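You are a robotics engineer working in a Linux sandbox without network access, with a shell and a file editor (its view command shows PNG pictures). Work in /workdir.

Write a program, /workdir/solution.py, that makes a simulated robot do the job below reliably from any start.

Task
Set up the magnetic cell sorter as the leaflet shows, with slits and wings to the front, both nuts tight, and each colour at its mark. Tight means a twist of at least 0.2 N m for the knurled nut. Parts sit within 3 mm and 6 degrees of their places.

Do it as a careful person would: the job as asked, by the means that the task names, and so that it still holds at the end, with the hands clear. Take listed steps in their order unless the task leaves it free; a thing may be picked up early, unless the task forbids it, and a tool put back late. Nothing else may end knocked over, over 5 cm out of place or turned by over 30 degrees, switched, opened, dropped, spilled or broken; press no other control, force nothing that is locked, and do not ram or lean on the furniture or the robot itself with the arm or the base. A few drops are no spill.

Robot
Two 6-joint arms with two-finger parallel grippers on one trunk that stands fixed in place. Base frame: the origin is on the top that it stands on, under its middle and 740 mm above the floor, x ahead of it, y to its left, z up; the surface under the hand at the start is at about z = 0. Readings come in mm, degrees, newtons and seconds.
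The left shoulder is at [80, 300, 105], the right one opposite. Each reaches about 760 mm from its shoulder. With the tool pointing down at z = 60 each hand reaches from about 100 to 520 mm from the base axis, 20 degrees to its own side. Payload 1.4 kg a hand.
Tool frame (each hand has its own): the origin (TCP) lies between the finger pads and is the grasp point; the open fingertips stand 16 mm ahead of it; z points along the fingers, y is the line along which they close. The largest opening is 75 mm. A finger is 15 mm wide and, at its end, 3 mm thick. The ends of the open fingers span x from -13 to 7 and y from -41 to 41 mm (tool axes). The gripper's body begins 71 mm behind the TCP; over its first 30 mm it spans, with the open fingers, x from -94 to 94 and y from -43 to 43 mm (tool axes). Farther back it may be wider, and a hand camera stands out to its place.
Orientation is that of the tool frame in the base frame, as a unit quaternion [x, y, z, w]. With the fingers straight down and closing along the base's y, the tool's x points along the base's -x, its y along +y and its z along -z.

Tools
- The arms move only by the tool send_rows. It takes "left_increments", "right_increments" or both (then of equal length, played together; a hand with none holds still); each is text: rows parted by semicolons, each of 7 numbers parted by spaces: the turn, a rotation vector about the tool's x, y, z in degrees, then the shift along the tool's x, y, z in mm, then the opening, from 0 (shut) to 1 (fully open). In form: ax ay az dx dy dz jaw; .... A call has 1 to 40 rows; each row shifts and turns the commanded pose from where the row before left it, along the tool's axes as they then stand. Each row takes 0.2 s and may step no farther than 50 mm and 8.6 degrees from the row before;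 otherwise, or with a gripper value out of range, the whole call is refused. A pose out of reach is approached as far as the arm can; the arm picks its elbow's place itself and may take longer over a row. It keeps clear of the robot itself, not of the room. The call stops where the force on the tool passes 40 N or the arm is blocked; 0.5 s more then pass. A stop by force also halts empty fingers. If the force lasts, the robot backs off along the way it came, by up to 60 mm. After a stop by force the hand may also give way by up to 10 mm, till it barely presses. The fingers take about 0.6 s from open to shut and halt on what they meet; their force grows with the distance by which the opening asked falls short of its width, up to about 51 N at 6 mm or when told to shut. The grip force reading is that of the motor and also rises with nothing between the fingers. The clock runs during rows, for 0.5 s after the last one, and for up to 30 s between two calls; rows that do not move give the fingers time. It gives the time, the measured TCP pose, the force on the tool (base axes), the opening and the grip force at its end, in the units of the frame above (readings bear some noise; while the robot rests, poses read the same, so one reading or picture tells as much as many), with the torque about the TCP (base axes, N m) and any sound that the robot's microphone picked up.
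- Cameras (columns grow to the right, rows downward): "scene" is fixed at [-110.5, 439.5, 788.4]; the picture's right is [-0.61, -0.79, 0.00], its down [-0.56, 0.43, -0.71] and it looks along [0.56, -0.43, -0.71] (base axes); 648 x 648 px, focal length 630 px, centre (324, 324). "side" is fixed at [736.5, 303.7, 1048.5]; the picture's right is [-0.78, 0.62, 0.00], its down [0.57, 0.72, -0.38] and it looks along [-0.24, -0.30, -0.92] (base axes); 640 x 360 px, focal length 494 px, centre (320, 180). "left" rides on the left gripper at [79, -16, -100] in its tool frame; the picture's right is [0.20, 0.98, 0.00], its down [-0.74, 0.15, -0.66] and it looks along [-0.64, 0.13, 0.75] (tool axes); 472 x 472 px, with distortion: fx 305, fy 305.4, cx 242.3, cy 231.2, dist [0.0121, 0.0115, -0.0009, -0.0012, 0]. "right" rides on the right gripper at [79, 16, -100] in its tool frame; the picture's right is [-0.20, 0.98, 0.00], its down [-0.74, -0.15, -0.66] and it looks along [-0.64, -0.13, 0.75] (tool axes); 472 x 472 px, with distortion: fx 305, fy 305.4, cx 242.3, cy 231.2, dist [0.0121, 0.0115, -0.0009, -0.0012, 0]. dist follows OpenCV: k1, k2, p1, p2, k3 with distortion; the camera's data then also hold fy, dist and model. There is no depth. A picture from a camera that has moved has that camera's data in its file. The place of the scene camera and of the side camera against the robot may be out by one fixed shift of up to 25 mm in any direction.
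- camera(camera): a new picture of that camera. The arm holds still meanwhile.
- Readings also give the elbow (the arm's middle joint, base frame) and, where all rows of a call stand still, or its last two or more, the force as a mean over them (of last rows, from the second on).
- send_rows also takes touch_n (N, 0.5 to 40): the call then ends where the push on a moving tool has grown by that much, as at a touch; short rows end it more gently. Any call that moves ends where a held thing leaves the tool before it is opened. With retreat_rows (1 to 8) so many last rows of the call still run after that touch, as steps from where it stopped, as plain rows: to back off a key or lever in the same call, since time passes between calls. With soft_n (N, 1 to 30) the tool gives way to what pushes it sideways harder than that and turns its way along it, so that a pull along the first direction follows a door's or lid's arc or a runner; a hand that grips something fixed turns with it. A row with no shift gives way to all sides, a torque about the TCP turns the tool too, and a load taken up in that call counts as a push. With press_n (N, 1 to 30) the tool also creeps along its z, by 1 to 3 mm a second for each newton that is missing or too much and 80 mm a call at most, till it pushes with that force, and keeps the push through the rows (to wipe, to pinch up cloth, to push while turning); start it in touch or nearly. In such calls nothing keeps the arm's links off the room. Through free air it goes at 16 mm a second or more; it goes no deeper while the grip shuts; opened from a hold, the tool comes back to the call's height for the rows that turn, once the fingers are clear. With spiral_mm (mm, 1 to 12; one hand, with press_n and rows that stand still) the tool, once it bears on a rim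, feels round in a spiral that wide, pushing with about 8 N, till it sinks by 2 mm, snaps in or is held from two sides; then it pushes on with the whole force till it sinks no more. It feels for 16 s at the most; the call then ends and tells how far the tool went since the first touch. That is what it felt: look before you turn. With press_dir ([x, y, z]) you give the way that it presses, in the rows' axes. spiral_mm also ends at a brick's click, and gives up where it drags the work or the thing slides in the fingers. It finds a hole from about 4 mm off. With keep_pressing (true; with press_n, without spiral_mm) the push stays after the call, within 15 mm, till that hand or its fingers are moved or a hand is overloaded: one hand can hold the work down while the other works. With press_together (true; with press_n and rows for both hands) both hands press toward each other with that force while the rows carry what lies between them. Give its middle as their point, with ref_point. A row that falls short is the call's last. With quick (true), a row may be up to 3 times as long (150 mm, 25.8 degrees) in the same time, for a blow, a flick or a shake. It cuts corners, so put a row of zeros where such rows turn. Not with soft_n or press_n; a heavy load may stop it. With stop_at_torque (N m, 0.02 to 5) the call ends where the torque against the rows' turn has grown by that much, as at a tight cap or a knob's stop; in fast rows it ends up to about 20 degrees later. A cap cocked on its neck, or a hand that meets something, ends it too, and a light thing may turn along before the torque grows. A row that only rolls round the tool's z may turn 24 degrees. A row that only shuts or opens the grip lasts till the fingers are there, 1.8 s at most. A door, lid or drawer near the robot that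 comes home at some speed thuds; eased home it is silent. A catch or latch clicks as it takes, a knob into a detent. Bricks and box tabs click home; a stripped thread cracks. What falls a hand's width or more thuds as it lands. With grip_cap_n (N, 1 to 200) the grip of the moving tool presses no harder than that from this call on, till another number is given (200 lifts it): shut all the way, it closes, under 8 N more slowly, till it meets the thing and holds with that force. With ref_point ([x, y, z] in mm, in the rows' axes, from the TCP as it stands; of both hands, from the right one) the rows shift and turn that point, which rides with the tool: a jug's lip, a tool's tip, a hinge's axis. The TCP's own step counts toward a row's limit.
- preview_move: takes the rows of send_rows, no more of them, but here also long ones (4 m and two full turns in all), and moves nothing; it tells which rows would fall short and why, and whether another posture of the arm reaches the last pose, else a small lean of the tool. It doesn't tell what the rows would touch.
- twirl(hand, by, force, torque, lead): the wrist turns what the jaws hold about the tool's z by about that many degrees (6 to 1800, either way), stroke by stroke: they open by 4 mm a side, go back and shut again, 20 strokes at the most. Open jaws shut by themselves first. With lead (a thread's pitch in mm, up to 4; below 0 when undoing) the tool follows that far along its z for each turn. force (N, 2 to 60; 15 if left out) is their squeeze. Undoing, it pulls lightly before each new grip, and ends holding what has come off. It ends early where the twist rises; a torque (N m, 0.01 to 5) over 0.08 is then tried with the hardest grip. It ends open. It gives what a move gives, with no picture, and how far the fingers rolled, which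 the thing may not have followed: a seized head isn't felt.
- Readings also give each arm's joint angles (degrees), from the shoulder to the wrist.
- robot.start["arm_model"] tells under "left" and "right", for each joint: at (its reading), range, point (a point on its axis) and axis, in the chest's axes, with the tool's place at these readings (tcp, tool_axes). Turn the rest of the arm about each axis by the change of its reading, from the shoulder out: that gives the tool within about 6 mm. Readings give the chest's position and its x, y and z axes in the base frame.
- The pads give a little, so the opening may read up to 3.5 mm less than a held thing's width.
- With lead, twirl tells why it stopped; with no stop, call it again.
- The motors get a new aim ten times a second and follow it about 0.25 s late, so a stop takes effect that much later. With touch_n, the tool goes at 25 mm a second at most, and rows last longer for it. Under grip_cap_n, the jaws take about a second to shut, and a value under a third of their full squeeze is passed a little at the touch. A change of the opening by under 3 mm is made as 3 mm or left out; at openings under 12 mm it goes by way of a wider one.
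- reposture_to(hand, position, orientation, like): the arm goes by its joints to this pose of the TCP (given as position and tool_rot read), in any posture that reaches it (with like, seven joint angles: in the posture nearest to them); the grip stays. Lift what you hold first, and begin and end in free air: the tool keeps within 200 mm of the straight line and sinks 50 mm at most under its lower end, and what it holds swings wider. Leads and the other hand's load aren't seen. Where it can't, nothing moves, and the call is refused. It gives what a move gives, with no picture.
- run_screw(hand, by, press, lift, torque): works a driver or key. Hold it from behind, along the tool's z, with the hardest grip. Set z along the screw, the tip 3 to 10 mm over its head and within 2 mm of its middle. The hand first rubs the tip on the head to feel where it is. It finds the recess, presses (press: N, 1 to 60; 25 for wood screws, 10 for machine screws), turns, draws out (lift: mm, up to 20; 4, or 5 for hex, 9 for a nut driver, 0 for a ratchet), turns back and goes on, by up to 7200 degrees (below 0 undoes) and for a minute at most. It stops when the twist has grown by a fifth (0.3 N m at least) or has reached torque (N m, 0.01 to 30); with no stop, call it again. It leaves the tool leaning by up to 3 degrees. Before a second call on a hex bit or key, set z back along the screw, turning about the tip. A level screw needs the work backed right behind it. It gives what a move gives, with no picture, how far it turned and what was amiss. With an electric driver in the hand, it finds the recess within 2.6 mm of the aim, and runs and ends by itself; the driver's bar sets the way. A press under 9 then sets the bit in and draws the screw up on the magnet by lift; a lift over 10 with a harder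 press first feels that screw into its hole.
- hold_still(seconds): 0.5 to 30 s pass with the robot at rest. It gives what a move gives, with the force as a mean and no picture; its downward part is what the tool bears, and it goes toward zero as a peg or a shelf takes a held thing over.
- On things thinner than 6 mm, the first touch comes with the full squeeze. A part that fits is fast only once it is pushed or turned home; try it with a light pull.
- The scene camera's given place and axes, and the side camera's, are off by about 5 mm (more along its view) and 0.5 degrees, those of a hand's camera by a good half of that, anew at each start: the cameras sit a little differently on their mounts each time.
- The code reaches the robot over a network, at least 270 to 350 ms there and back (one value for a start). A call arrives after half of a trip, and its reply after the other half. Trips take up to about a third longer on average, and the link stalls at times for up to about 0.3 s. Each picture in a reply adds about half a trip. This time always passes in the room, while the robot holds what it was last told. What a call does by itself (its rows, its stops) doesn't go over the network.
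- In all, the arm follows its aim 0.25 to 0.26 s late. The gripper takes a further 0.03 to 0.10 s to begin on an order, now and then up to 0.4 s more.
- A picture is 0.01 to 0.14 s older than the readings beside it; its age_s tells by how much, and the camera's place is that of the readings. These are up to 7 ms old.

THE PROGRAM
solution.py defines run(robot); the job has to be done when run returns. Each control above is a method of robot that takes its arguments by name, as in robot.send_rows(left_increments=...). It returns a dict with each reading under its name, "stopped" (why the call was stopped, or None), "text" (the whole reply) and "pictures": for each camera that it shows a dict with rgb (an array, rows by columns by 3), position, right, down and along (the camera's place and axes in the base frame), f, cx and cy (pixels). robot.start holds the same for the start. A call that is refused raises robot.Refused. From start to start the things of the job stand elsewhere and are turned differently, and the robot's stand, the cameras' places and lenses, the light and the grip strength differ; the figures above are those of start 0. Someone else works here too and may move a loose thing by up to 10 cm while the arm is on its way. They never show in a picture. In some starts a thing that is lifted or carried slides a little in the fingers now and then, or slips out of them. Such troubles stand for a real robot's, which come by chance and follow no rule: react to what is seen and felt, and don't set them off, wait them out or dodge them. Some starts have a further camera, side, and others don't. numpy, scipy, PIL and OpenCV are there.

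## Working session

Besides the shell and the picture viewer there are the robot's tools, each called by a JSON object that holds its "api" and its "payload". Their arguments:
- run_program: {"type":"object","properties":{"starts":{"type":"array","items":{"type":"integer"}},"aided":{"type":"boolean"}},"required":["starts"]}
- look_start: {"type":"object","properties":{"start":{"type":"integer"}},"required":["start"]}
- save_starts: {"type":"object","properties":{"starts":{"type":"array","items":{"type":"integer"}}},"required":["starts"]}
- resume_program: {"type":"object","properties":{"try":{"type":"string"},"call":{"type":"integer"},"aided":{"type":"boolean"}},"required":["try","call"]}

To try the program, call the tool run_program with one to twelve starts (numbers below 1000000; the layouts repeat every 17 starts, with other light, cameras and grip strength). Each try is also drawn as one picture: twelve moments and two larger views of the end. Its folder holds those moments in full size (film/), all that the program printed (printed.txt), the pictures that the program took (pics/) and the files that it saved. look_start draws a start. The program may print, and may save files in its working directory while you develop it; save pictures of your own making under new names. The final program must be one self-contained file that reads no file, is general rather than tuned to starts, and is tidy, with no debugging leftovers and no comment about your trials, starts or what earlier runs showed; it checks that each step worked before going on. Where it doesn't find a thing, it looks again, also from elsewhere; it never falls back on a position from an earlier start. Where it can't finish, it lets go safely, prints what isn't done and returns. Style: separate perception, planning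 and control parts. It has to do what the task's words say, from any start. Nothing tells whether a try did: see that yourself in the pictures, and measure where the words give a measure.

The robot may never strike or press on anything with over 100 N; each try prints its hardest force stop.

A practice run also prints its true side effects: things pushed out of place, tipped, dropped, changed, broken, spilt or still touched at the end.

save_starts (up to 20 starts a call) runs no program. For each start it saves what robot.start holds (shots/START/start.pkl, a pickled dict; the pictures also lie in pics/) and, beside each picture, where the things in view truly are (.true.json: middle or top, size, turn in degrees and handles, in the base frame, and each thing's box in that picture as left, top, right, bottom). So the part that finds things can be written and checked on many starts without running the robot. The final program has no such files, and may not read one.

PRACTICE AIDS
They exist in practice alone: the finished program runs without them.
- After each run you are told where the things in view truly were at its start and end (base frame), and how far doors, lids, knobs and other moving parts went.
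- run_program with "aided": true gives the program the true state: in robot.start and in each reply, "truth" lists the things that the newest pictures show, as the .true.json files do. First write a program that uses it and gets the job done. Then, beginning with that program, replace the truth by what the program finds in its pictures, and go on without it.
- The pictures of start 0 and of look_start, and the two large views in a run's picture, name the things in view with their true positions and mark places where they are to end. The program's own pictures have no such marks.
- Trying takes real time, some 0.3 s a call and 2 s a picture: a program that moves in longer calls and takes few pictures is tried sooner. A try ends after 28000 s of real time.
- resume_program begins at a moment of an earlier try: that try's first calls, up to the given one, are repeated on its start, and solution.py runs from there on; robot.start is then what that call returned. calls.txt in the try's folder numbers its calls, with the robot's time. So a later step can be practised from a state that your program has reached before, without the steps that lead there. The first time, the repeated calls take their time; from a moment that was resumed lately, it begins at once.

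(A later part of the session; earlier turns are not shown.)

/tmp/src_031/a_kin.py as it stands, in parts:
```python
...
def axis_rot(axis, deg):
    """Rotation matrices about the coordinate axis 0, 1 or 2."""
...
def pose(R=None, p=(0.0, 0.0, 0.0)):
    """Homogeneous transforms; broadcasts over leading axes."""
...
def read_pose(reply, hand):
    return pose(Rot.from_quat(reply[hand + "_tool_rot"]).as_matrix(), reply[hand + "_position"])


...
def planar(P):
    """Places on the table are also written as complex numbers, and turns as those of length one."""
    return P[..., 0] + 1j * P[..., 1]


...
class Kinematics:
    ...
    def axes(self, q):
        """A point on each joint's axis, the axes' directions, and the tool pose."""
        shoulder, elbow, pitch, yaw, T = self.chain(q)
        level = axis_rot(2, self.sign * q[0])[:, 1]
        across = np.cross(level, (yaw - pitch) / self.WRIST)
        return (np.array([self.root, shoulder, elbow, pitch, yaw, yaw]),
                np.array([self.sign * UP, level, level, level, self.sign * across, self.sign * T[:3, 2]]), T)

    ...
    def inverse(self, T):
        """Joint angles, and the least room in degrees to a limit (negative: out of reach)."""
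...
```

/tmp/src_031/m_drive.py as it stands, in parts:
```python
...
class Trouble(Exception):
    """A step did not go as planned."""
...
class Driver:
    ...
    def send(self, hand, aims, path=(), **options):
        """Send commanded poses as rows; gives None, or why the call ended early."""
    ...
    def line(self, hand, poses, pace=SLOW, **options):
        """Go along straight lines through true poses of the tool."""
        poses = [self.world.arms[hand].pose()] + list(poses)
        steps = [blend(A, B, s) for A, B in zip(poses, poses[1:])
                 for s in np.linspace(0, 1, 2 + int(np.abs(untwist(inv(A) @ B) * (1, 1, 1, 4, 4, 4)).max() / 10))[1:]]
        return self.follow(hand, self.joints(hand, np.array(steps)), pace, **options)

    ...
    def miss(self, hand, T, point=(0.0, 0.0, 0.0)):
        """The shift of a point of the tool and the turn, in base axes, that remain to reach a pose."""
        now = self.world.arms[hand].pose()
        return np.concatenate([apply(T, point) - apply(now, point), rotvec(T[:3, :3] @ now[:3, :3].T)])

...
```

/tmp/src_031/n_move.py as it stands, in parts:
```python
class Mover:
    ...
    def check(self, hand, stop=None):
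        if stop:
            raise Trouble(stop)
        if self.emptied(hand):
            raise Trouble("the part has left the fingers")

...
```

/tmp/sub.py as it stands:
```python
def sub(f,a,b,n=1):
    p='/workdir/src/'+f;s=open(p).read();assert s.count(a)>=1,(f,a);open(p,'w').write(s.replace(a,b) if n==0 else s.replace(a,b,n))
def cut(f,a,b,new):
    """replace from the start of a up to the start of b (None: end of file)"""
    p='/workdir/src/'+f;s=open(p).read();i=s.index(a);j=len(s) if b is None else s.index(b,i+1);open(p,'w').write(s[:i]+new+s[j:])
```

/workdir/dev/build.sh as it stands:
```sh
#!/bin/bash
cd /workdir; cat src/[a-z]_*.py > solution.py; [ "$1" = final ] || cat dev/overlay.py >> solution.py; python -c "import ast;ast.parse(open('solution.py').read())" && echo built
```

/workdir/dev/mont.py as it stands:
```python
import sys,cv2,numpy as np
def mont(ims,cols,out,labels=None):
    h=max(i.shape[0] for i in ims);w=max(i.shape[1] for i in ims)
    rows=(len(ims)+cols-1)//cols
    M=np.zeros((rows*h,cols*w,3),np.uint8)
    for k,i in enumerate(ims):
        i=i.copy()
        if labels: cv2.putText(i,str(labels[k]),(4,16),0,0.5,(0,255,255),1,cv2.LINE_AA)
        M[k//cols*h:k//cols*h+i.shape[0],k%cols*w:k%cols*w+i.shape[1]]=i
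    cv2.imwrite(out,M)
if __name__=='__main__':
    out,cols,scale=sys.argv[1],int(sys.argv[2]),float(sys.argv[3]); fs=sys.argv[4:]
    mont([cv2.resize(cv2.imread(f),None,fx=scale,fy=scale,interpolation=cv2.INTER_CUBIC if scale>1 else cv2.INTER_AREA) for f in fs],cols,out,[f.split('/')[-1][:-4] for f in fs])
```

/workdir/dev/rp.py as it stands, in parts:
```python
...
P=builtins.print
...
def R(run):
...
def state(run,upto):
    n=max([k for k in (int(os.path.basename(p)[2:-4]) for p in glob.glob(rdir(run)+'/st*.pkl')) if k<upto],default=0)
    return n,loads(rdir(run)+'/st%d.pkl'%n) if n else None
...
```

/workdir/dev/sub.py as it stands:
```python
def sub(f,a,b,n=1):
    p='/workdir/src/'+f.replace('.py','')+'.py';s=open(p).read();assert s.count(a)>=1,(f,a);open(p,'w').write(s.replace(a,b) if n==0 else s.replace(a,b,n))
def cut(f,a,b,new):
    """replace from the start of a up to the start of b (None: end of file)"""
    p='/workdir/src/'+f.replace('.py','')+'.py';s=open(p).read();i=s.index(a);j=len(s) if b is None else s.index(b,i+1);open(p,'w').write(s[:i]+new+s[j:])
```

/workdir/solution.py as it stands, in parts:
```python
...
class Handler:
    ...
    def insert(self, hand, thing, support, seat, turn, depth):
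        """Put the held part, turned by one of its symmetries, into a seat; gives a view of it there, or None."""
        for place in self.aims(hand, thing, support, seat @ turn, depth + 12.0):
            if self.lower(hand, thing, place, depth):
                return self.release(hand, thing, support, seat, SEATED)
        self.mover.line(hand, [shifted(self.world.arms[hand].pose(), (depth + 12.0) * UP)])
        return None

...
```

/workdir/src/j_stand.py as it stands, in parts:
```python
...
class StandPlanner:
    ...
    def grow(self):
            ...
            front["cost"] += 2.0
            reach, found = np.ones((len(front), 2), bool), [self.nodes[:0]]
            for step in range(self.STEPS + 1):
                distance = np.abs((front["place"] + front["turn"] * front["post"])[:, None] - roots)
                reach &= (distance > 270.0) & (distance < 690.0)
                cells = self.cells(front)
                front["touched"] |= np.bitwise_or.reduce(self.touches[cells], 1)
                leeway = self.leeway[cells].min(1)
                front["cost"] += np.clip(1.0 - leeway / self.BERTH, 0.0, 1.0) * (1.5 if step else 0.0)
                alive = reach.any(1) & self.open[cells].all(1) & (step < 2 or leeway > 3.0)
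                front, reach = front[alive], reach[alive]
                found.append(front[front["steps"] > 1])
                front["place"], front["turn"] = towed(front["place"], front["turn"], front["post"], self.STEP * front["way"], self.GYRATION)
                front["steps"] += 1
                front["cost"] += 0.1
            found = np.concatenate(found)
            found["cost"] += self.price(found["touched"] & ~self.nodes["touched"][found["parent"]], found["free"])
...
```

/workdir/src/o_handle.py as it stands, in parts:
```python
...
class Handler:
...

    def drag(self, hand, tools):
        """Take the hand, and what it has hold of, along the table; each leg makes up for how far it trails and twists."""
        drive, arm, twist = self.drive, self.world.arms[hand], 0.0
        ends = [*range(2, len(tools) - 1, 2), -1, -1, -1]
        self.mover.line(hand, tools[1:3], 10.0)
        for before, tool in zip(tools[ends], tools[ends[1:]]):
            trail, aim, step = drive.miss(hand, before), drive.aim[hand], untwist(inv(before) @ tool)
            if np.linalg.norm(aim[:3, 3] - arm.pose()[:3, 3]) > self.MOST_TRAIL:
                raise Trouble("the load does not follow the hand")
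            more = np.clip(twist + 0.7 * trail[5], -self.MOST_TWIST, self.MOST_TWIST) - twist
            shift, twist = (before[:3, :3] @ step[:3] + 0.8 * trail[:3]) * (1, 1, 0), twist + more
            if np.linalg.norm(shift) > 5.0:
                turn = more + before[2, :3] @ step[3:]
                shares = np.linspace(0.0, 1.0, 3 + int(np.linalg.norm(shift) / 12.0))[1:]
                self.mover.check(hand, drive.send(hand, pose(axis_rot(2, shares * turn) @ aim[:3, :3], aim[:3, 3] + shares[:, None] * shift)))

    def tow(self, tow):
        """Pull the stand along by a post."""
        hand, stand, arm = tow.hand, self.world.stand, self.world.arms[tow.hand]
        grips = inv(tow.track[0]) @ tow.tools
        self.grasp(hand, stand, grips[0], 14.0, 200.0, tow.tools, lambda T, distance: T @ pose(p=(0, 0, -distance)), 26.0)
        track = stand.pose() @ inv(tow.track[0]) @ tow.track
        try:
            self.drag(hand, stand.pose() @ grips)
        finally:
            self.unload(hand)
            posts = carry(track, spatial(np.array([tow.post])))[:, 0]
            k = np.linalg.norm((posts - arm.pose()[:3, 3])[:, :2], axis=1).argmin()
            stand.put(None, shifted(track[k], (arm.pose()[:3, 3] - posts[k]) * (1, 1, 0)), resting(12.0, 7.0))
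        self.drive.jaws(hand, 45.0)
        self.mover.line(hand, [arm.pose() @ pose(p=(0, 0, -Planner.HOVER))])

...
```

```bash
cd /workdir && python - <<'E'
import re
p='src/o_handle.py';s=open(p).read()
a=s.index('    def drag(self');b=s.index('    def tow(self')
s=s[:a]+'''    def drag(self, hand, tools):
        """Take the hand, and what it has hold of, along the table; each leg makes up for how far it trails and is turned."""
        drive, arm, wound = self.drive, self.world.arms[hand], 0.0
        ends = tools[[*range(2, len(tools) - 1, 2), -1, -1, -1, -1]]
        self.mover.line(hand, tools[1:3], 10.0)
        for last, tool in zip(ends, ends[1:]):
            aim, trail = drive.aim[hand], drive.miss(hand, last)
            if np.linalg.norm((aim - arm.pose())[:2, 3]) > self.MOST_TRAIL:
                raise Trouble("the load does not follow the hand")
            step = drive.miss(hand, tool) - trail
            shift = (step + 0.8 * trail)[:3] * (1, 1, 0)
            if np.linalg.norm(shift) > 5.0:
                more = np.clip(wound + 0.7 * trail[5], -self.MOST_TWIST, self.MOST_TWIST) - wound
                wound, shares = wound + more, np.linspace(0.0, 1.0, 3 + int(np.linalg.norm(shift) / 12.0))[1:]
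                aims = pose(axis_rot(2, shares * (step[5] + more)) @ aim[:3, :3], aim[:3, 3] + np.outer(shares, shift))
                self.mover.check(hand, drive.send(hand, aims))

'''+s[b:]
open(p,'w').write(s)
E
grep -n "def send" -A3 src/m_drive.py | head -3; sed -n 60,86p dev/overlay.py | cut -c1-250; ls runs/031_start87/st1[6-9]*.pkl runs/031_start91/st[0-9][0-9].pkl runs/031_start83/st[0-9][0-9].pkl; grep -n "^18[6-8] \|^3[4-6] " runs/031_start87/calls.txt runs/031_start91/calls.txt; tail -3 runs/031_start87/calls.txt
```

```text
90:    def send(self, hand, aims, path=(), **options):
91-        """Send commanded poses as rows; gives None, or why the call ended early."""
92-        rows = self.rows(hand, aims)
wrapm(Handler,'lower',after=lambda s,r,h,t,p,d:note('  lower',r,_f(untwist(inv(p)@t.pose())),'F',_f(s.drive.reply[h+'_wrist_force'],0),'q',_f(s.world.arms[h].q,0)))
wrapm(Handler,'tow',before=lambda s,t:note(' tow',t.hand,t.post,_f(t.track[0][:2,3],0),'%.0f'%yaw_of(t.track[0]),'->',_f(t.track[-1][:2,3],0),'%.0f'%yaw_of(t.track[-1])))
wrapm(Handler,'drag',after=lambda s,r,h,T:note('  drag miss',_f(s.drive.miss(h,T[-1])),'F',_f(s.drive.reply[h+'_wrist_force'],0)))
wrapm(Handler,'rake',before=lambda s,t,p:note(' rake',p.hand,t.name,'gripped' if p.gripped else 'tip','tilt %.0f'%_tilt(p.tools[0]),_f(p.track[0][:2,3],0),'%.0f'%yaw_of(p.track[0]),'->',_f(p.track[-1][:2,3],0),'%.0f'%yaw_of(p.track[-1])))
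wrapm(Driver,'settle',after=lambda s,r,h,T,point=(0,0,0),*a,**k:None if r else note('  unsettled',_f(s.miss(h,T,point))))
wrapm(Scout,'locate',after=lambda s,r,t,*a:note(' locate',t.name,r,*((_f(t.pose()[:3,3],0),'yaw %.0f up %.2f'%(yaw_of(t.pose()),t.pose()[2,2]),versus(t)) if t.known else ())))
wrapm(Tightener,'wrench',after=lambda s,r,h,*a:note('  wrench',r,'%.2f'%s.torque(h)))
wrapm(Mover,'travel',after=lambda s,r,h,q:None if r else note('  no way',h,_f(s.world.arms[h].q,0),_f(q,0)))
def _survey(s,r):
    note('survey: unknown',[t.name for t in s.world.things if not t.known],*['%s %s'%(t.name,versus(t)) for t in (s.world.stand,s.world.rack,s.world.bar)],'lying',[t.name for t in s.world.known() if t.pose()[2,2]<.7])
wrapm(Scout,'survey',after=_survey)
wrapm(Job,'recover',before=lambda s,e:None if isinstance(e,(Trouble,TAP.Refused)) else (note('BUG',''.join(traceback.format_exception(e))),builtins.print('BUG',''.join(traceback.format_exception(e))[-500:])))
wrapm(Handler,'scrape',after=lambda s,r,h,t,p:note('  scraped',_f(t.pose()[:2,3],0),'%.0f'%yaw_of(t.pose()),versus(t),'F',_f(s.drive.reply[h+'_wrist_force'],0)))
def _save(s,*a):
    if TAP.record and TAP.n!=getattr(s,'saved',None):
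        s.saved=TAP.n;s.drive.reply={k:v for k,v in s.drive.reply.items() if k!='pictures'};open('st%d.pkl'%TAP.n,'wb').write(dumps(s))
wrapm(Job,'step',before=_save)
_Job_init=Job.__init__
def _init(s,robot):
    global JOB
    JOB=s;_Job_init(s,robot)
Job.__init__=_init
_run=run
def run(robot,record=True):
    global TAP,JOB
    TAP=Tap(robot,record);TAP.record=record;t0=_time.process_time()
    try:
runs/031_start83/st32.pkl
runs/031_start83/st48.pkl
runs/031_start83/st68.pkl
runs/031_start83/st88.pkl
runs/031_start83/st99.pkl
runs/031_start87/st171.pkl
runs/031_start87/st187.pkl
runs/031_start91/st35.pkl
runs/031_start91/st56.pkl
runs/031_start91/st78.pkl
runs/031_start87/calls.txt:34:34 64.1 s send_rows
runs/031_start87/calls.txt:35:35 83.2 s send_rows
runs/031_start87/calls.txt:36:36 83.5 s camera
runs/031_start87/calls.txt:186:186 360.0 s send_rows
runs/031_start87/calls.txt:187:187 360.4 s camera
runs/031_start87/calls.txt:188:188 367.4 s send_rows
runs/031_start91/calls.txt:34:34 57.9 s camera
runs/031_start91/calls.txt:35:35 63.6 s send_rows
runs/031_start91/calls.txt:36:36 84.8 s send_rows
runs/031_start91/calls.txt:186:186 351.7 s send_rows
runs/031_start91/calls.txt:187:187 352.7 s send_rows
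runs/031_start91/calls.txt:188:188 353.7 s send_rows
981 1801.3 s camera
982 1801.8 s camera
983 1807.6 s send_rows
```

```bash
cd /workdir && dev/build.sh && sed -i 's/(1.5 if step else 0.0)/(0.0 if step else 0.0)/' solution.py && echo "/workdir/runs/031_start87/st187.pkl 1" > dev/resume.txt
```

```text
built
```

{"api": "resume_program", "payload": {"try": "031_start87", "call": 187}}

```text
start 87: the program ran to its end; ended at 390 s after 13 calls; force stops 0; side effects: so stand is still touched; picture: runs/032_start87/film.png
truly, at the start (base frame, mm): sorter stand middle [502.0, -35.0, 77.0], turned -179.0 degrees; collecting rack middle [543.0, 123.0, 18.0], turned -146.0 degrees; magnet bar middle [761.0, 150.0, 15.0], turned -89.0 degrees; collecting tube middle [304.0, 101.0, 42.0], turned 166.0 degrees; separation column middle [312.0, -5.0, 52.0], turned 177.0 degrees; cell strainer middle [169.0, 97.0, 14.0], turned -30.0 degrees; collecting tube middle [390.0, 80.0, 42.0], turned 166.0 degrees; separation column middle [268.0, -3.0, 52.0], turned 177.0 degrees; cell strainer middle [112.0, 91.0, 14.0], turned 105.0 degrees; collecting tube middle [261.0, 111.0, 42.0], turned 166.0 degrees; separation column middle [225.0, -1.0, 52.0], turned 177.0 degrees; cell strainer middle [262.0, 207.0, 14.0], turned 102.0 degrees; collecting tube middle [347.0, 90.0, 42.0], turned 166.0 degrees; separation column middle [181.0, 2.0, 52.0], turned 177.0 degrees; cell strainer middle [548.0, -153.0, 14.0], turned 95.0 degrees; knurled nut middle [659.0, -99.0, 8.0], turned 165.0 degrees
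truly, at the end (base frame, mm): sorter stand middle [369.0, -192.0, 77.0], turned -123.0 degrees; collecting rack middle [526.0, 144.0, 18.0], turned -165.0 degrees; magnet bar middle [654.0, 166.0, 15.0], turned -34.0 degrees; collecting tube middle [304.0, 101.0, 42.0], turned 166.0 degrees; separation column middle [312.0, -5.0, 52.0], turned 177.0 degrees; cell strainer middle [169.0, 97.0, 14.0], turned -30.0 degrees; collecting tube middle [390.0, 80.0, 42.0], turned 166.0 degrees; separation column middle [268.0, -3.0, 52.0], turned 177.0 degrees; cell strainer middle [112.0, 91.0, 14.0], turned 105.0 degrees; collecting tube middle [261.0, 111.0, 42.0], turned 166.0 degrees; separation column middle [225.0, -1.0, 52.0], turned 177.0 degrees; cell strainer middle [262.0, 207.0, 14.0], turned 102.0 degrees; collecting tube middle [347.0, 90.0, 42.0], turned 166.0 degrees; separation column middle [181.0, 2.0, 52.0], turned 177.0 degrees; cell strainer middle [585.0, -190.0, 14.0], turned 95.0 degrees; knurled nut middle [659.0, -99.0, 8.0], turned 165.0 degrees
calls 200 time 390 cpu 4
```

```bash
cd /workdir; cat runs/032_start87/log.txt | cut -c1-200; cat > /tmp/a6.py <<'E'
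exec(open('dev/rp.py').read())
L=R(sys.argv[1]);h=sys.argv[2]
for k in sorted(L)[1:]:
    name,kw,r=L[k]
    if name!='send_rows' or h+'_increments' not in kw: continue
    rr=np.array([[float(x) for x in s.split()] for s in kw[h+'_increments'].split(';')]);T=read_pose(r,h)
    P(k,len(rr),'sum',rr[:,:6].sum(0).round(),T[:3,3].round(),'yaw %.0f roll %.1f'%(np.angle(planar(T[:3,1]),deg=True),np.degrees(T[2,1])),np.array(r[h+'_joint angles']).round(),'F',np.round(r[h+'_wrist_force']),r[h+'_torque'],r[h+'_gripper_width'],(r['stopped'] or '')[:40],'OOR' if 'out of reach' in r['text'] else '')
E
OMP_NUM_THREADS=1 python /tmp/a6.py 032_start87 left
```

```text
[187 360s] >> Moving the stand.
[187 360s]  tow left (98+10.4j) (444 -145) -144 -> (372 -214) -143
[187 360s]  grasp left stand (444 -145 77) tilt 58 grip (98 10 62) q (66 42 77 9 120 23)
[190 373s]   look left seen 5 missed [] | stand True 
[194 379s]   unsettled (-0.9 0.1 -2.2 0.4 1.0 -0.7)
[195 380s]   shut 13.5
[199 389s] STOP stopped in row 3 (left hand): the arm was blocked; the commanded pose is now the measured one
189 18 sum [  23.  -28.   15.   17. -509.  196.] [ 324. -196.  110.] yaw 61 roll -2.0 [ 70.  31.   0.  86.   9. 124.  24.] F [ 0. -0.  2.] [0.07, 0.02, -0.03] 39.7  
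191 7 sum [ 1. -0.  0. -3. -1. 57.] [ 363. -219.   76.] yaw 60 roll -1.0 [ 67.  41.   0.  77.   7. 121.  22.] F [-2.  5. -1.] [0.01, 0.02, 0.02] 39.7  
192 1 sum [-2. -2. -1. -7.  4. -5.] [ 365. -218.   80.] yaw 62 roll -0.8 [ 67.  41.   0.  77.   7. 123.  22.] F [0. 1. 1.] [0.0, 0.03, -0.03] 39.7  
193 1 sum [1. 2. 0. 4. 2. 1.] [ 365. -218.   78.] yaw 61 roll -1.2 [ 66.  41.   0.  77.   7. 121.  22.] F [-1.  0.  0.] [-0.01, -0.05, 0.03] 39.7  
194 1 sum [-1. -2. -0. -5. -1. -1.] [ 365. -219.   81.] yaw 61 roll -1.2 [ 67.  41.   0.  77.   6. 122.  22.] F [ 3. -6.  1.] [0.04, 0.14, -0.04] 39.7  
195 1 sum [0. 0. 0. 0. 0. 0.] [ 367. -219.   81.] yaw 62 roll -1.2 [ 66.  41.   0.  77.   6. 122.  22.] F [ 1. -1.  0.] [-0.01, 0.05, -0.1] 13.5  
196 7 sum [  2.   2.   1.  16. -41.  -6.] [ 363. -223.   80.] yaw 64 roll 0.3 [ 68.  44.   0.  71.  13. 126.  24.] F [ 1. 13.  1.] [-0.63, 0.77, -0.3] 13.5  
197 7 sum [  4.   0.   2.   8. -65. -12.] [ 351. -249.   83.] yaw 68 roll 0.4 [ 71.  51.   0.  58.  22. 131.  29.] F [ 5. 10.  1.] [-1.49, 0.45, 0.24] 13.5  
198 7 sum [  7.   0.   4.   9. -59. -13.] [ 316. -288.   83.] yaw 62 roll 0.6 [ 75.  56.   0.  50.  22. 130.  26.] F [ 5. 24.  0.] [-1.6, 0.54, -0.02] 13.8  
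199 3 sum [  3.   0.   2.   6. -15. -10.] [ 318. -290.   83.] yaw 61 roll -0.6 [ 74.  55.   0.  51.  20. 129.  26.] F [-0.  1. -2.] [-0.02, -0.03, 0.24] 13.2 stopped in row 3 (left hand): the arm wa OOR
200 1 sum [ 0. -0. -0. -1.  0.  1.] [ 319. -290.   83.] yaw 61 roll -0.6 [ 74.  55.   0.  51.  20. 129.  26.] F [-1.  5. -1.] [-0.25, 0.05, 0.15] 13.2  
```

```bash
cd /workdir && cat > /tmp/a7.py <<'E'
exec(open('dev/rp.py').read())
n,job=state('031_start87',188);w=job.world
for run,h,ks in (('032_start87','left',range(195,201)),('031_start87','left',range(193,198)),('031_start91','left',list(range(42,46))+list(range(62,68))),('031_start88','right',range(138,143)),('031_start80','left',range(135,141))):
    L=R(run);arm=w.arms[h];C=None
    for k in ks:
        name,kw,r=L[k]
        if name!='send_rows' or h+'_increments' not in kw: continue
        T=read_pose(r,h);q=arm.kin.inverse(T)[0];at,along,_=arm.kin.axes(q)
        tau=np.cross(along,T[:3,3]-at)@np.array(r[h+'_wrist_force'])/1000+along@np.array(r[h+'_torque'])
        m=[l for l in r['text'].split('\n') if 'reach' in l]
        P(run,k,q.round(),'tau',tau.round(1),'elbow',np.round(r[h+'_elbow']),r[h+'_gripper_width'],(r['stopped'] or '')[:60],m[0][60:200] if m else '')
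E
OMP_NUM_THREADS=1 python /tmp/a7.py; grep -n "def trunk_shape" -A14 src/c_parts.py; sed -n '/^class Kinematics/,$p' src/a_kin.py | head -50
```

```text
032_start87 195 [ 67.  41.  77.   6. 122.  21.] tau [-0.2 -0.3 -0.5 -0.3 -0.1  0. ] elbow [137. 123. 304.] 13.5  
032_start87 196 [ 68.  44.  71.  13. 125.  24.] tau [-4.2 -0.8  1.7  1.4  0.8  0.1] elbow [137. 112. 296.] 13.5  
032_start87 197 [ 71.  51.  58.  22. 132.  29.] tau [-6.1 -1.6 -0.   0.   1.4  1. ] elbow [134.  87. 271.] 13.5  
032_start87 198 [ 75.  56.  50.  22. 130.  26.] tau [-9.3 -1.1  2.2  2.1  2.6  0.4] elbow [123.  70. 254.] 13.8  
032_start87 199 [ 74.  55.  51.  21. 129.  26.] tau [-0.4  0.9  0.7  0.4  0.2  0.1] elbow [124.  72. 256.] 13.2 stopped in row 3 (left hand): the arm was blocked; the comma w 3 (row 3: the arm would meet the robot's body; short by 3.0 mm and 1.0 degrees)
032_start87 200 [ 74.  55.  51.  20. 129.  26.] tau [-0.9  0.4  1.   0.8  0.5  0.1] elbow [124.  72. 256.] 13.2  
031_start87 193 [ 66.  41.  77.   7. 121.  21.] tau [ 0.5 -0.1 -0.6 -0.3 -0.1 -0.1] elbow [138. 123. 304.] 13.5  
031_start87 194 [ 72.  51.  58.  23. 134.  31.] tau [-6.7 -1.3  2.3  1.9  2.4  0.7] elbow [131.  86. 270.] 13.5  
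031_start87 195 [ 77.  69.  22.  41. 136.  34.] tau [-6.5 -1.   0.   0.7  1.4  0.5] elbow [121.  40. 198.] 13.5  
031_start87 196 [ 77.  66.  31.  35. 136.  33.] tau [-5.2 -0.9 -1.4 -1.3  0.4  0.4] elbow [118.  46. 214.] 13.5  w 3 (row 3: the arm would meet the robot's body; short by 5.0 mm and 0.0 degrees)
031_start87 197 [ 77.  66.  30.  35. 137.  33.] tau [-5.4 -1.2 -1.4 -1.3  0.5  0.4] elbow [118.  46. 214.] 13.5  
031_start91 42 [ 61.  55.  52.  13. 106.  11.] tau [-1.2  0.5  1.1  0.8  0.3 -0.1] elbow [174.  92. 256.] 40.0  
031_start91 43 [ 61.  55.  52.  13. 106.  11.] tau [-0.5 -0.   0.  -0.   0.   0.1] elbow [174.  93. 256.] 13.6  
031_start91 44 [62. 50. 64.  4. 94.  3.] tau [-0.5  0.9  0.5  0.2  0.1  0.1] elbow [165. 104. 274.] 13.6 stopped in row 19 (left hand): the arm was blocked; the comm 
031_start91 45 [62. 50. 64.  4. 94.  3.] tau [-0.9  0.1  0.5  0.3  0.1  0.1] elbow [166. 104. 275.] 13.6  
031_start91 62 [60. 50. 62.  7. 88.  1.] tau [ 0.2  0.5 -0.2 -0.3  0.  -0. ] elbow [172. 107. 274.] 40.0  
031_start91 63 [60. 50. 62.  7. 88.  2.] tau [ 0.2  1.   0.8  0.3 -0.   0. ] elbow [173. 107. 274.] 40.0  
031_start91 64 [60. 50. 62.  7. 88.  2.] tau [-0.2  0.1 -0.7 -0.6  0.1 -0.2] elbow [172. 107. 274.] 13.6  
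031_start91 65 [61. 50. 62.  8. 83. -5.] tau [-7.6 -0.5  0.6  0.6  1.3  0.5] elbow [169. 106. 275.] 13.9  
031_start91 66 [70. 51. 59. 10. 89. -1.] tau [-7.8 -0.2  2.1  1.8  1.4  0.4] elbow [138.  88. 270.] 13.9  
031_start91 67 [70. 51. 60.  9. 89. -1.] tau [-6.3 -2.2 -2.4 -1.2  1.1  0.5] elbow [138.  89. 272.] 13.9  
031_start88 138 [ 27.   0. 112.  42.  98.  18.] tau [ 0.5 -0.4 -0.1  0.2 -0.1 -0.1] elbow [  79. -290.  369.] 13.4  
031_start88 139 [ -4.  -5. 118.  43.  68. -31.] tau [ 3.8  0.6  1.  -0.3 -1.2 -0.2] elbow [  59. -300.  368.] 14.1  
031_start88 140 [-10.  -5. 118.  45.  65. -38.] tau [ 3.6 -0.6 -0.6 -0.6 -1.4 -0. ] elbow [  59. -300.  368.] 14.1  
031_start88 141 [-10.  -5. 118.  45.  65. -38.] tau [ 0.4 -0.6  0.3  0.2  0.1 -0.3] elbow [  59. -300.  368.] 14.1  
031_start88 142 [-10.  -5. 118.  45.  65. -38.] tau [ 0.5  0.3  1.1  0.7 -0.2  0.1] elbow [  59. -300.  368.] 45.1  
031_start80 135 [  2.  16. 100.  37.  57. -45.] tau [0.  0.5 0.6 0.3 0.  0. ] elbow [154. 297. 358.] 40.0  
031_start80 136 [  2.  16. 100.  37.  58. -45.] tau [-0.3 -0.5  0.   0.1 -0.  -0. ] elbow [154. 297. 358.] 13.7  
031_start80 137 [ 34.  23.  89.  43. 120.  25.] tau [-4.6 -2.9  2.   3.1  1.7 -0.4] elbow [161. 232. 349.] 13.7  
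031_start80 138 [ 41.  38.  65.  55. 120.  32.] tau [-2.2 -3.5  1.4  3.2  1.  -0.2] elbow [198. 180. 313.] 13.4  
031_start80 139 [ 40.  37.  67.  54. 117.  31.] tau [-0.1 -5.2 -1.5  1.1  0.3  0.2] elbow [197. 187. 317.] 13.7  
031_start80 140 [ 38.  35.  69.  52. 114.  30.] tau [ 0.6 -4.7 -1.1  1.2 -0.1  0.4] elbow [196. 193. 320.] 13.7  
149:def trunk_shape():
150-    s = Shape()
151-    s.drum(0, 0, 0, 45, 60)
152-    s.box((-160, -45, 0), (40, 45, 700))
153-    for y in (-300, 300):
154-        s.box((22, y - 102, 0), (98, y + 102, 6))
155-    return s
156-
157-
158-def limb_shape(kin, q):
159-    """The arm from its foot to the wrist, generously."""
160-    shoulder, elbow, pitch, yaw, T = kin.chain(q)
161-    joints = [kin.root * (1, 1, 0), shoulder, elbow, pitch, yaw, apply(T, (-kin.CRANK, 0, -130))]
162-    ball = 48.0 * unit([(x, y, z) for x in (-1, 0, 1) for y in (-1, 0, 1) for z in (-1, 0, 1) if (x + y + z) % 2])
163-    s = Shape()
class Kinematics:
    """One arm. Joints: swing, shoulder, elbow, pitch, yaw, roll, in degrees as read."""

    SHOULDER_OUT, UPPER, FORE, FORE_BEND = 20.0, 264.03, 252.24, 13.76
    WRIST, HAND, CRANK = 74.0, 166.3, 44.0
    LOW = np.array([-148.0, -88.0, 30.0, -88.0, 20.0, -118.0])
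    HIGH = np.array([173.0, 118.0, 172.0, 88.0, 160.0, 118.0])
    STRETCH = np.array([0.0, 0.0, 8.0, 0.0, 0.0, 0.0])      # how much straighter the elbow may be for coarse work

    def __init__(self, hand):
        self.sign = 1.0 if hand == "right" else -1.0
        self.root = np.array([60.0, -300.0 * self.sign, 105.0])

    def chain(self, q):
        """Shoulder, elbow, pitch joint and yaw joint as points, and the tool pose."""
        q = np.asarray(q, float)
        swing = axis_rot(2, self.sign * q[..., 0])
        shoulder = self.root + self.SHOULDER_OUT * swing[..., :, 0]
        elbow = shoulder + self.UPPER * (swing @ axis_rot(1, q[..., 1]))[..., :, 2]
        pitch = elbow + self.FORE * (swing @ axis_rot(1, q[..., 1] + q[..., 2] - self.FORE_BEND))[..., :, 2]
        R = swing @ axis_rot(1, q[..., 1] + q[..., 2] + q[..., 3])
        yaw = pitch + self.WRIST * R[..., :, 2]
        R = R @ axis_rot(0, self.sign * (q[..., 4] - 90.0)) @ axis_rot(2, self.sign * q[..., 5])
        return shoulder, elbow, pitch, yaw, pose(R, yaw + self.HAND * R[..., :, 2] + self.CRANK * R[..., :, 0])

    def forward(self, q):
        return self.chain(q)[4]

    def axes(self, q):
        """A point on each joint's axis, the axes' directions, and the tool pose."""
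        shoulder, elbow, pitch, yaw, T = self.chain(q)
        level = axis_rot(2, self.sign * q[0])[:, 1]
        across = np.cross(level, (yaw - pitch) / self.WRIST)
        return (np.array([self.root, shoulder, elbow, pitch, yaw, yaw]),
                np.array([self.sign * UP, level, level, level, self.sign * across, self.sign * T[:3, 2]]), T)

    def gravity(self, q, load=0.0):
        """Torque of the arm's weight and of a load (kg) about each joint, in N m."""
        at, along, T = self.axes(q)
        middles = np.array([(at[1] + at[2]) / 2, (at[2] + at[3]) / 2, (at[3] + 3 * at[4]) / 4,
                            apply(T, (-40.0, 0.0, -106.0)), T[:3, 3]])
        borne = np.array([1.47, 0.98, 0.47, 1.0, load]) * (np.array([1, 2, 3, 5, 5]) >= np.arange(6)[:, None])
        lever = borne @ middles - borne.sum(1)[:, None] * at
        return 9.81e-3 * (lever[:, 0] * along[:, 1] - lever[:, 1] * along[:, 0])

    def inverse(self, T):
        """Joint angles, and the least room in degrees to a limit (negative: out of reach)."""
        R = T[..., :3, :3]
        w = T[..., :3, 3] - self.HAND * R[..., :, 2] - self.CRANK * R[..., :, 0] - self.root
        swing = np.degrees(np.arctan2(w[..., 1], w[..., 0]))
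```

```bash
cd /workdir && dev/build.sh && echo "/workdir/runs/031_start91/st35.pkl 4" > dev/resume.txt
```

```text
built
```

{"api": "resume_program", "payload": {"try": "031_start91", "call": 35}}

```text
start 91: the program ran to its end; ended at 233 s after 94 calls; force stops 0; side effects: none; picture: runs/033_start91/film.png
truly, at the start (base frame, mm): sorter stand middle [429.0, -162.0, 77.0], turned -101.0 degrees; collecting rack middle [589.0, 159.0, 18.0], turned -73.0 degrees; magnet bar middle [642.0, -14.0, 15.0], turned -179.0 degrees; collecting tube middle [182.0, 98.0, 42.0], turned 176.0 degrees; separation column middle [277.0, 22.0, 52.0], turned 176.0 degrees; cell strainer middle [445.0, 144.0, 14.0], turned 178.0 degrees; collecting tube middle [270.0, 92.0, 42.0], turned 176.0 degrees; separation column middle [234.0, 25.0, 52.0], turned 176.0 degrees; collecting tube middle [138.0, 101.0, 42.0], turned 176.0 degrees; separation column middle [190.0, 28.0, 52.0], turned 176.0 degrees; cell strainer middle [398.0, 164.0, 14.0], turned 99.0 degrees; collecting tube middle [226.0, 95.0, 42.0], turned 176.0 degrees; separation column middle [146.0, 32.0, 52.0], turned 176.0 degrees; cell strainer middle [401.0, 114.0, 14.0], turned 60.0 degrees; knurled nut middle [762.0, -93.0, 8.0], turned 172.0 degrees; knurled nut middle [633.0, -91.0, 8.0], turned 128.0 degrees
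truly, at the end (base frame, mm): sorter stand middle [375.0, -286.0, 77.0], turned -166.0 degrees; collecting rack middle [589.0, 159.0, 18.0], turned -73.0 degrees; magnet bar middle [610.0, 33.0, 15.0], turned -156.0 degrees; collecting tube middle [182.0, 98.0, 42.0], turned 176.0 degrees; separation column middle [277.0, 22.0, 52.0], turned 176.0 degrees; cell strainer middle [445.0, 144.0, 14.0], turned 178.0 degrees; collecting tube middle [270.0, 92.0, 42.0], turned 176.0 degrees; separation column middle [234.0, 25.0, 52.0], turned 176.0 degrees; cell strainer middle [315.0, 270.0, 14.0], turned -172.0 degrees; collecting tube middle [138.0, 101.0, 42.0], turned 176.0 degrees; separation column middle [190.0, 28.0, 52.0], turned 176.0 degrees; cell strainer middle [398.0, 164.0, 14.0], turned 99.0 degrees; collecting tube middle [226.0, 95.0, 42.0], turned 176.0 degrees; separation column middle [146.0, 32.0, 52.0], turned 176.0 degrees; cell strainer middle [401.0, 114.0, 14.0], turned 60.0 degrees; knurled nut middle [720.0, -100.0, 8.0], turned 172.0 degrees
[48] Trouble: stopped in row 3 (left hand): the arm was blocked; the commanded pose is now the measured one.
[78] Trouble: stopped in row 8 (right hand): the held thing left the tool; the commanded pose is now the measured one.
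calls 129 time 232 cpu 17
```

```bash
cd /workdir; grep -v "look " runs/033_start91/log.txt | cut -c1-170; OMP_NUM_THREADS=1 python /tmp/a6.py 033_start91 left | sed -n 3,12p;  OMP_NUM_THREADS=1 python /tmp/a6.py 033_start91 right | awk '$1>70 && $1<82'; grep -n "^7[3-8] " runs/033_start91/calls.txt
```

```text
[35 64s] >> Moving the stand.
[35 64s]  tow left (98+10.4j) (431 -159) -101 -> (353 -232) -133
[35 64s]  grasp left stand (431 -159 77) tilt 58 grip (98 10 62) q (61 55 55 14 105 10)
[42 82s]   shut 13.9
[47 92s] STOP stopped in row 3 (left hand): the arm was blocked; the commanded pose is now the measured one
[48 94s] >> Trouble: stopped in row 3 (left hand): the arm was blocked; the commanded pose is now the measured one.
[61 112s]  locate stand True (360 -235 -0) yaw -135 up 1.00 
[68 125s]  locate leaflet True (733 -167 0) yaw -178 up 1.00 
[68 125s] >> Setting the bar aside.
[68 125s]  grasp right bar (644 -10 15) tilt 44 grip (43 -0 20) q (33 58 52 32 111 24)
[74 138s]   unsettled (1.0 -0.5 -1.4 0.5 -0.0 0.9)
[75 139s]   shut 36.0
[77 143s]  lay bar (350 100) yaw -80
[78 146s] STOP stopped in row 8 (right hand): the held thing left the tool; the commanded pose is now the measured one
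[78 146s] >> Trouble: stopped in row 8 (right hand): the held thing left the tool; the commanded pose is now the measured one.
[89 162s]  locate bar True (612 37 -0) yaw -156 up 1.00 
[89 162s] >> Moving the stand.
[89 162s]  tow right (-98+10.4j) (359 -234) -135 -> (376 -278) -166
[89 162s]  grasp right stand (359 -234 77) tilt 50 grip (-98 10 72) q (19 -1 131 1 90 0)
[95 175s]   unsettled (2.5 -1.4 1.5 0.5 -0.2 0.1)
[96 177s]   shut 13.6
[102 187s]   drag miss (0.7 4.8 0.2 -1.1 2.2 1.5) F (12 1 0)
[111 199s]  locate stand True (377 -283 -0) yaw -166 up 1.00 
[111 199s] >> Drawing the nut nearer.
[111 199s]  rake right nut tip tilt 70 (764 -89) -0 -> (724 -90) -0
[122 220s]   scraped (723 -95) -0  F (0 1 -2)
[129 232s]  locate nut True (722 -95 -0) yaw -0 up 1.00 
40 1 sum [ -1.  -2.  -1. -21.   3. -12.] [ 415. -269.   84.] yaw 48 roll -2.5 [ 61.  55.   0.  53.  13. 105.  12.] F [-1.  2. -2.] [-0.04, 0.0, -0.05] 40.0  
41 1 sum [-1.  1.  0.  8. -1.  5.] [ 415. -269.   83.] yaw 48 roll -2.1 [ 61.  55.   0.  53.  13. 106.  12.] F [ 3. -4.  2.] [0.09, 0.03, -0.05] 40.0  
42 1 sum [0. 0. 0. 0. 0. 0.] [ 415. -269.   81.] yaw 48 roll -2.1 [ 61.  55.   0.  53.  12. 106.  12.] F [ 2. -2.  0.] [-0.06, 0.03, 0.1] 13.9  
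43 9 sum [ 12.  -1.   6.   1. -45. -17.] [ 410. -272.   83.] yaw 43 roll -1.1 [ 61.  52.   0.  60.   5. 102.   7.] F [ 9. -8. -2.] [-0.3, 0.11, 0.18] 13.9  
44 7 sum [ 12.   1.   6.   6. -65.  -7.] [ 388. -280.   83.] yaw 35 roll -0.4 [62. 51.  0. 62.  5. 96.  4.] F [13. -1.  1.] [-0.37, 0.87, 0.04] 13.9  
45 8 sum [ 12.   1.   6.  -2. -81.  11.] [ 321. -308.   83.] yaw 23 roll 0.3 [67. 52.  0. 58. 11. 89. -1.] F [ 7. 15. -3.] [-0.54, 0.9, -0.01] 13.9  
46 5 sum [  5.   0.   3.  -4. -35.  11.] [ 301. -320.   83.] yaw 18 roll 0.6 [68. 54.  0. 54. 14. 87. -3.] F [ 8. 16.  1.] [-0.19, 1.1, 0.01] 13.9  
47 3 sum [  1.   0.   1.  -1. -14.   3.] [ 285. -326.   82.] yaw 17 roll 0.4 [70. 54.  0. 54. 14. 87. -2.] F [ 0. -2. -0.] [0.07, 0.19, 0.19] 13.9 stopped in row 3 (left hand): the arm wa 
48 1 sum [ 0. -0.  0. -1. -2. -0.] [ 285. -326.   82.] yaw 17 roll 0.4 [70. 54.  0. 53. 15. 87. -2.] F [-0.  5.  0.] [-0.19, 0.25, -0.03] 13.9  
49 1 sum [0. 0. 0. 0. 0. 0.] [ 285. -326.   82.] yaw 17 roll 0.4 [70. 54.  0. 53. 15. 87. -2.] F [-2.  7.  0.] [-0.22, 0.08, 0.08] 13.9  
71 7 sum [-0. -1.  1. 13.  1. 48.] [598. -10.  21.] yaw 94 roll -3.9 [ 33.  58.   0.  50.  34. 112.  20.] F [-6. -2.  1.] [-0.05, 0.01, -0.05] 51.0  
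72 1 sum [ 2. -1.  0. -5. -4. -7.] [599. -11.  24.] yaw 93 roll -4.3 [ 33.  58.   0.  50.  34. 113.  20.] F [6. 4. 0.] [0.04, 0.07, -0.02] 51.0  
73 1 sum [-0.  1. -1.  2.  1. -2.] [597. -11.  23.] yaw 94 roll -4.6 [ 33.  58.   0.  50.  34. 113.  20.] F [2. 1. 0.] [-0.02, 0.01, -0.01] 51.0  
74 1 sum [ 1. -0.  1. -2.  0.  0.] [597. -11.  23.] yaw 93 roll -4.4 [ 33.  58.   0.  49.  34. 114.  20.] F [-3. -3. -2.] [0.04, -0.03, 0.05] 51.0  
75 1 sum [0. 0. 0. 0. 0. 0.] [598. -11.  23.] yaw 93 roll -4.4 [ 33.  58.   0.  49.  34. 114.  20.] F [3. 2. 1.] [-0.01, 0.2, 0.09] 36.0  
76 1 sum [ -1.  -6.   3. -35.   4.  -8.] [600. -10.  24.] yaw 93 roll -4.3 [ 33.  58.   0.  50.  33. 114.  20.] F [-4. -2. -3.] [0.09, 0.19, 0.05] 36.0  
77 9 sum [ -0.  -2.   1. -35.  -1. -26.] [597. -12.  44.] yaw 93 roll -5.0 [ 33.  58.   0.  44.  40. 114.  20.] F [-4. -3. -7.] [-0.01, 0.22, 0.01] 36.0  
78 19 sum [-79. -16. -64.  -1. 316. -76.] [574.  57. 155.] yaw 125 roll -6.4 [36. 46.  0. 48. 32. 94. -5.] F [-3. -2. -1.] [0.0, -0.03, 0.05] 0.0 stopped in row 8 (right hand): the held  
79 1 sum [ 0. -0. -0. -3. -0. -1.] [574.  56. 154.] yaw 125 roll -6.3 [36. 46.  0. 48. 32. 94. -5.] F [-6. -5. -3.] [0.05, -0.03, -0.03] 0.0  
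80 1 sum [-0.  0.  0.  0. -1.  0.] [574.  56. 155.] yaw 125 roll -6.3 [36. 46.  0. 48. 32. 94. -5.] F [-4. -2. -2.] [0.01, -0.04, 0.0] 0.0  
81 1 sum [0. 0. 0. 0. 0. 0.] [574.  56. 155.] yaw 125 roll -6.3 [36. 46.  0. 48. 32. 94. -5.] F [-4. -3. -1.] [0.03, 0.0, 0.0] 13.9  
73:73 136.5 s send_rows
74:74 137.5 s send_rows
75:75 139.2 s send_rows
76:76 140.3 s send_rows
77:77 143.0 s send_rows
78:78 145.5 s send_rows
```

```bash
cd /workdir && OMP_NUM_THREADS=1 python /tmp/a6.py 033_start91 left | awk '$1>48 && $1<53'; cat > /tmp/a8.py <<'E'
exec(open('dev/rp.py').read())
L=R('033_start91')
for k in (48,49,50): P(k,L[k][1],L[k][2]['time_s'],L[k][2]['left_grip_force'])
E
OMP_NUM_THREADS=1 python /tmp/a8.py | cut -c1-400
```

```text
49 1 sum [0. 0. 0. 0. 0. 0.] [ 285. -326.   82.] yaw 17 roll 0.4 [70. 54.  0. 53. 15. 87. -2.] F [-2.  7.  0.] [-0.22, 0.08, 0.08] 13.9  
50 1 sum [0. 0. 0. 0. 0. 0.] [ 285. -328.   84.] yaw 17 roll 0.3 [70. 54.  0. 53. 14. 87. -2.] F [ 0. -1.  0.] [0.07, 0.02, 0.09] 27.8  
51 4 sum [  1.  -2.   0. -13.   1. -59.] [ 268. -288.  112.] yaw 15 roll 0.5 [70. 40.  0. 71. 10. 86. -3.] F [ 3. -7.  2.] [0.08, 0.03, 0.07] 27.8  
48 {'left_increments': '0.024 -0.208 0.019 -1.374 -2.111 -0.273 0.000'} 93.5 49.6
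49 {'left_increments': '0.000 0.000 0.000 0.311 0.189 0.261 0.000'} 94.6 49.8
50 {'left_increments': '0.000 0.000 0.000 0.000 0.000 0.000 0.372'} 95.8 0.0
```

```bash
cd /workdir && cat > /tmp/e3.py <<'E'
import sys; sys.path.insert(0,'dev')
from sub import sub,cut
sub('o_handle','''                self.mover.check(hand, drive.send(hand, aims))
''','''                stop = drive.send(hand, aims)
                if stop and np.linalg.norm(drive.miss(hand, ends[-1])[:2]) < 30.0:
                    return
                self.mover.check(hand, stop)
''')
E
python /tmp/e3.py && dev/build.sh && awk 'length>130{print FILENAME": "FNR": "length}' src/*.py; python -m pyflakes solution.py 2>/dev/null | head; rm -rf /tmp/src_034; cp -r src /tmp/src_034
```

```text
built
src/e_world.py: 346: 144
src/e_world.py: 510: 135
src/f_find.py: 204: 131
src/f_find.py: 255: 134
src/i_rake.py: 103: 131
src/i_rake.py: 125: 131
src/j_stand.py: 49: 132
src/j_stand.py: 61: 135
src/j_stand.py: 121: 137
src/j_stand.py: 135: 132
src/j_stand.py: 169: 133
src/j_stand.py: 204: 140
src/j_stand.py: 251: 137
src/n_move.py: 101: 139
src/n_move.py: 182: 145
src/p_job.py: 125: 132
src/p_job.py: 128: 132
```

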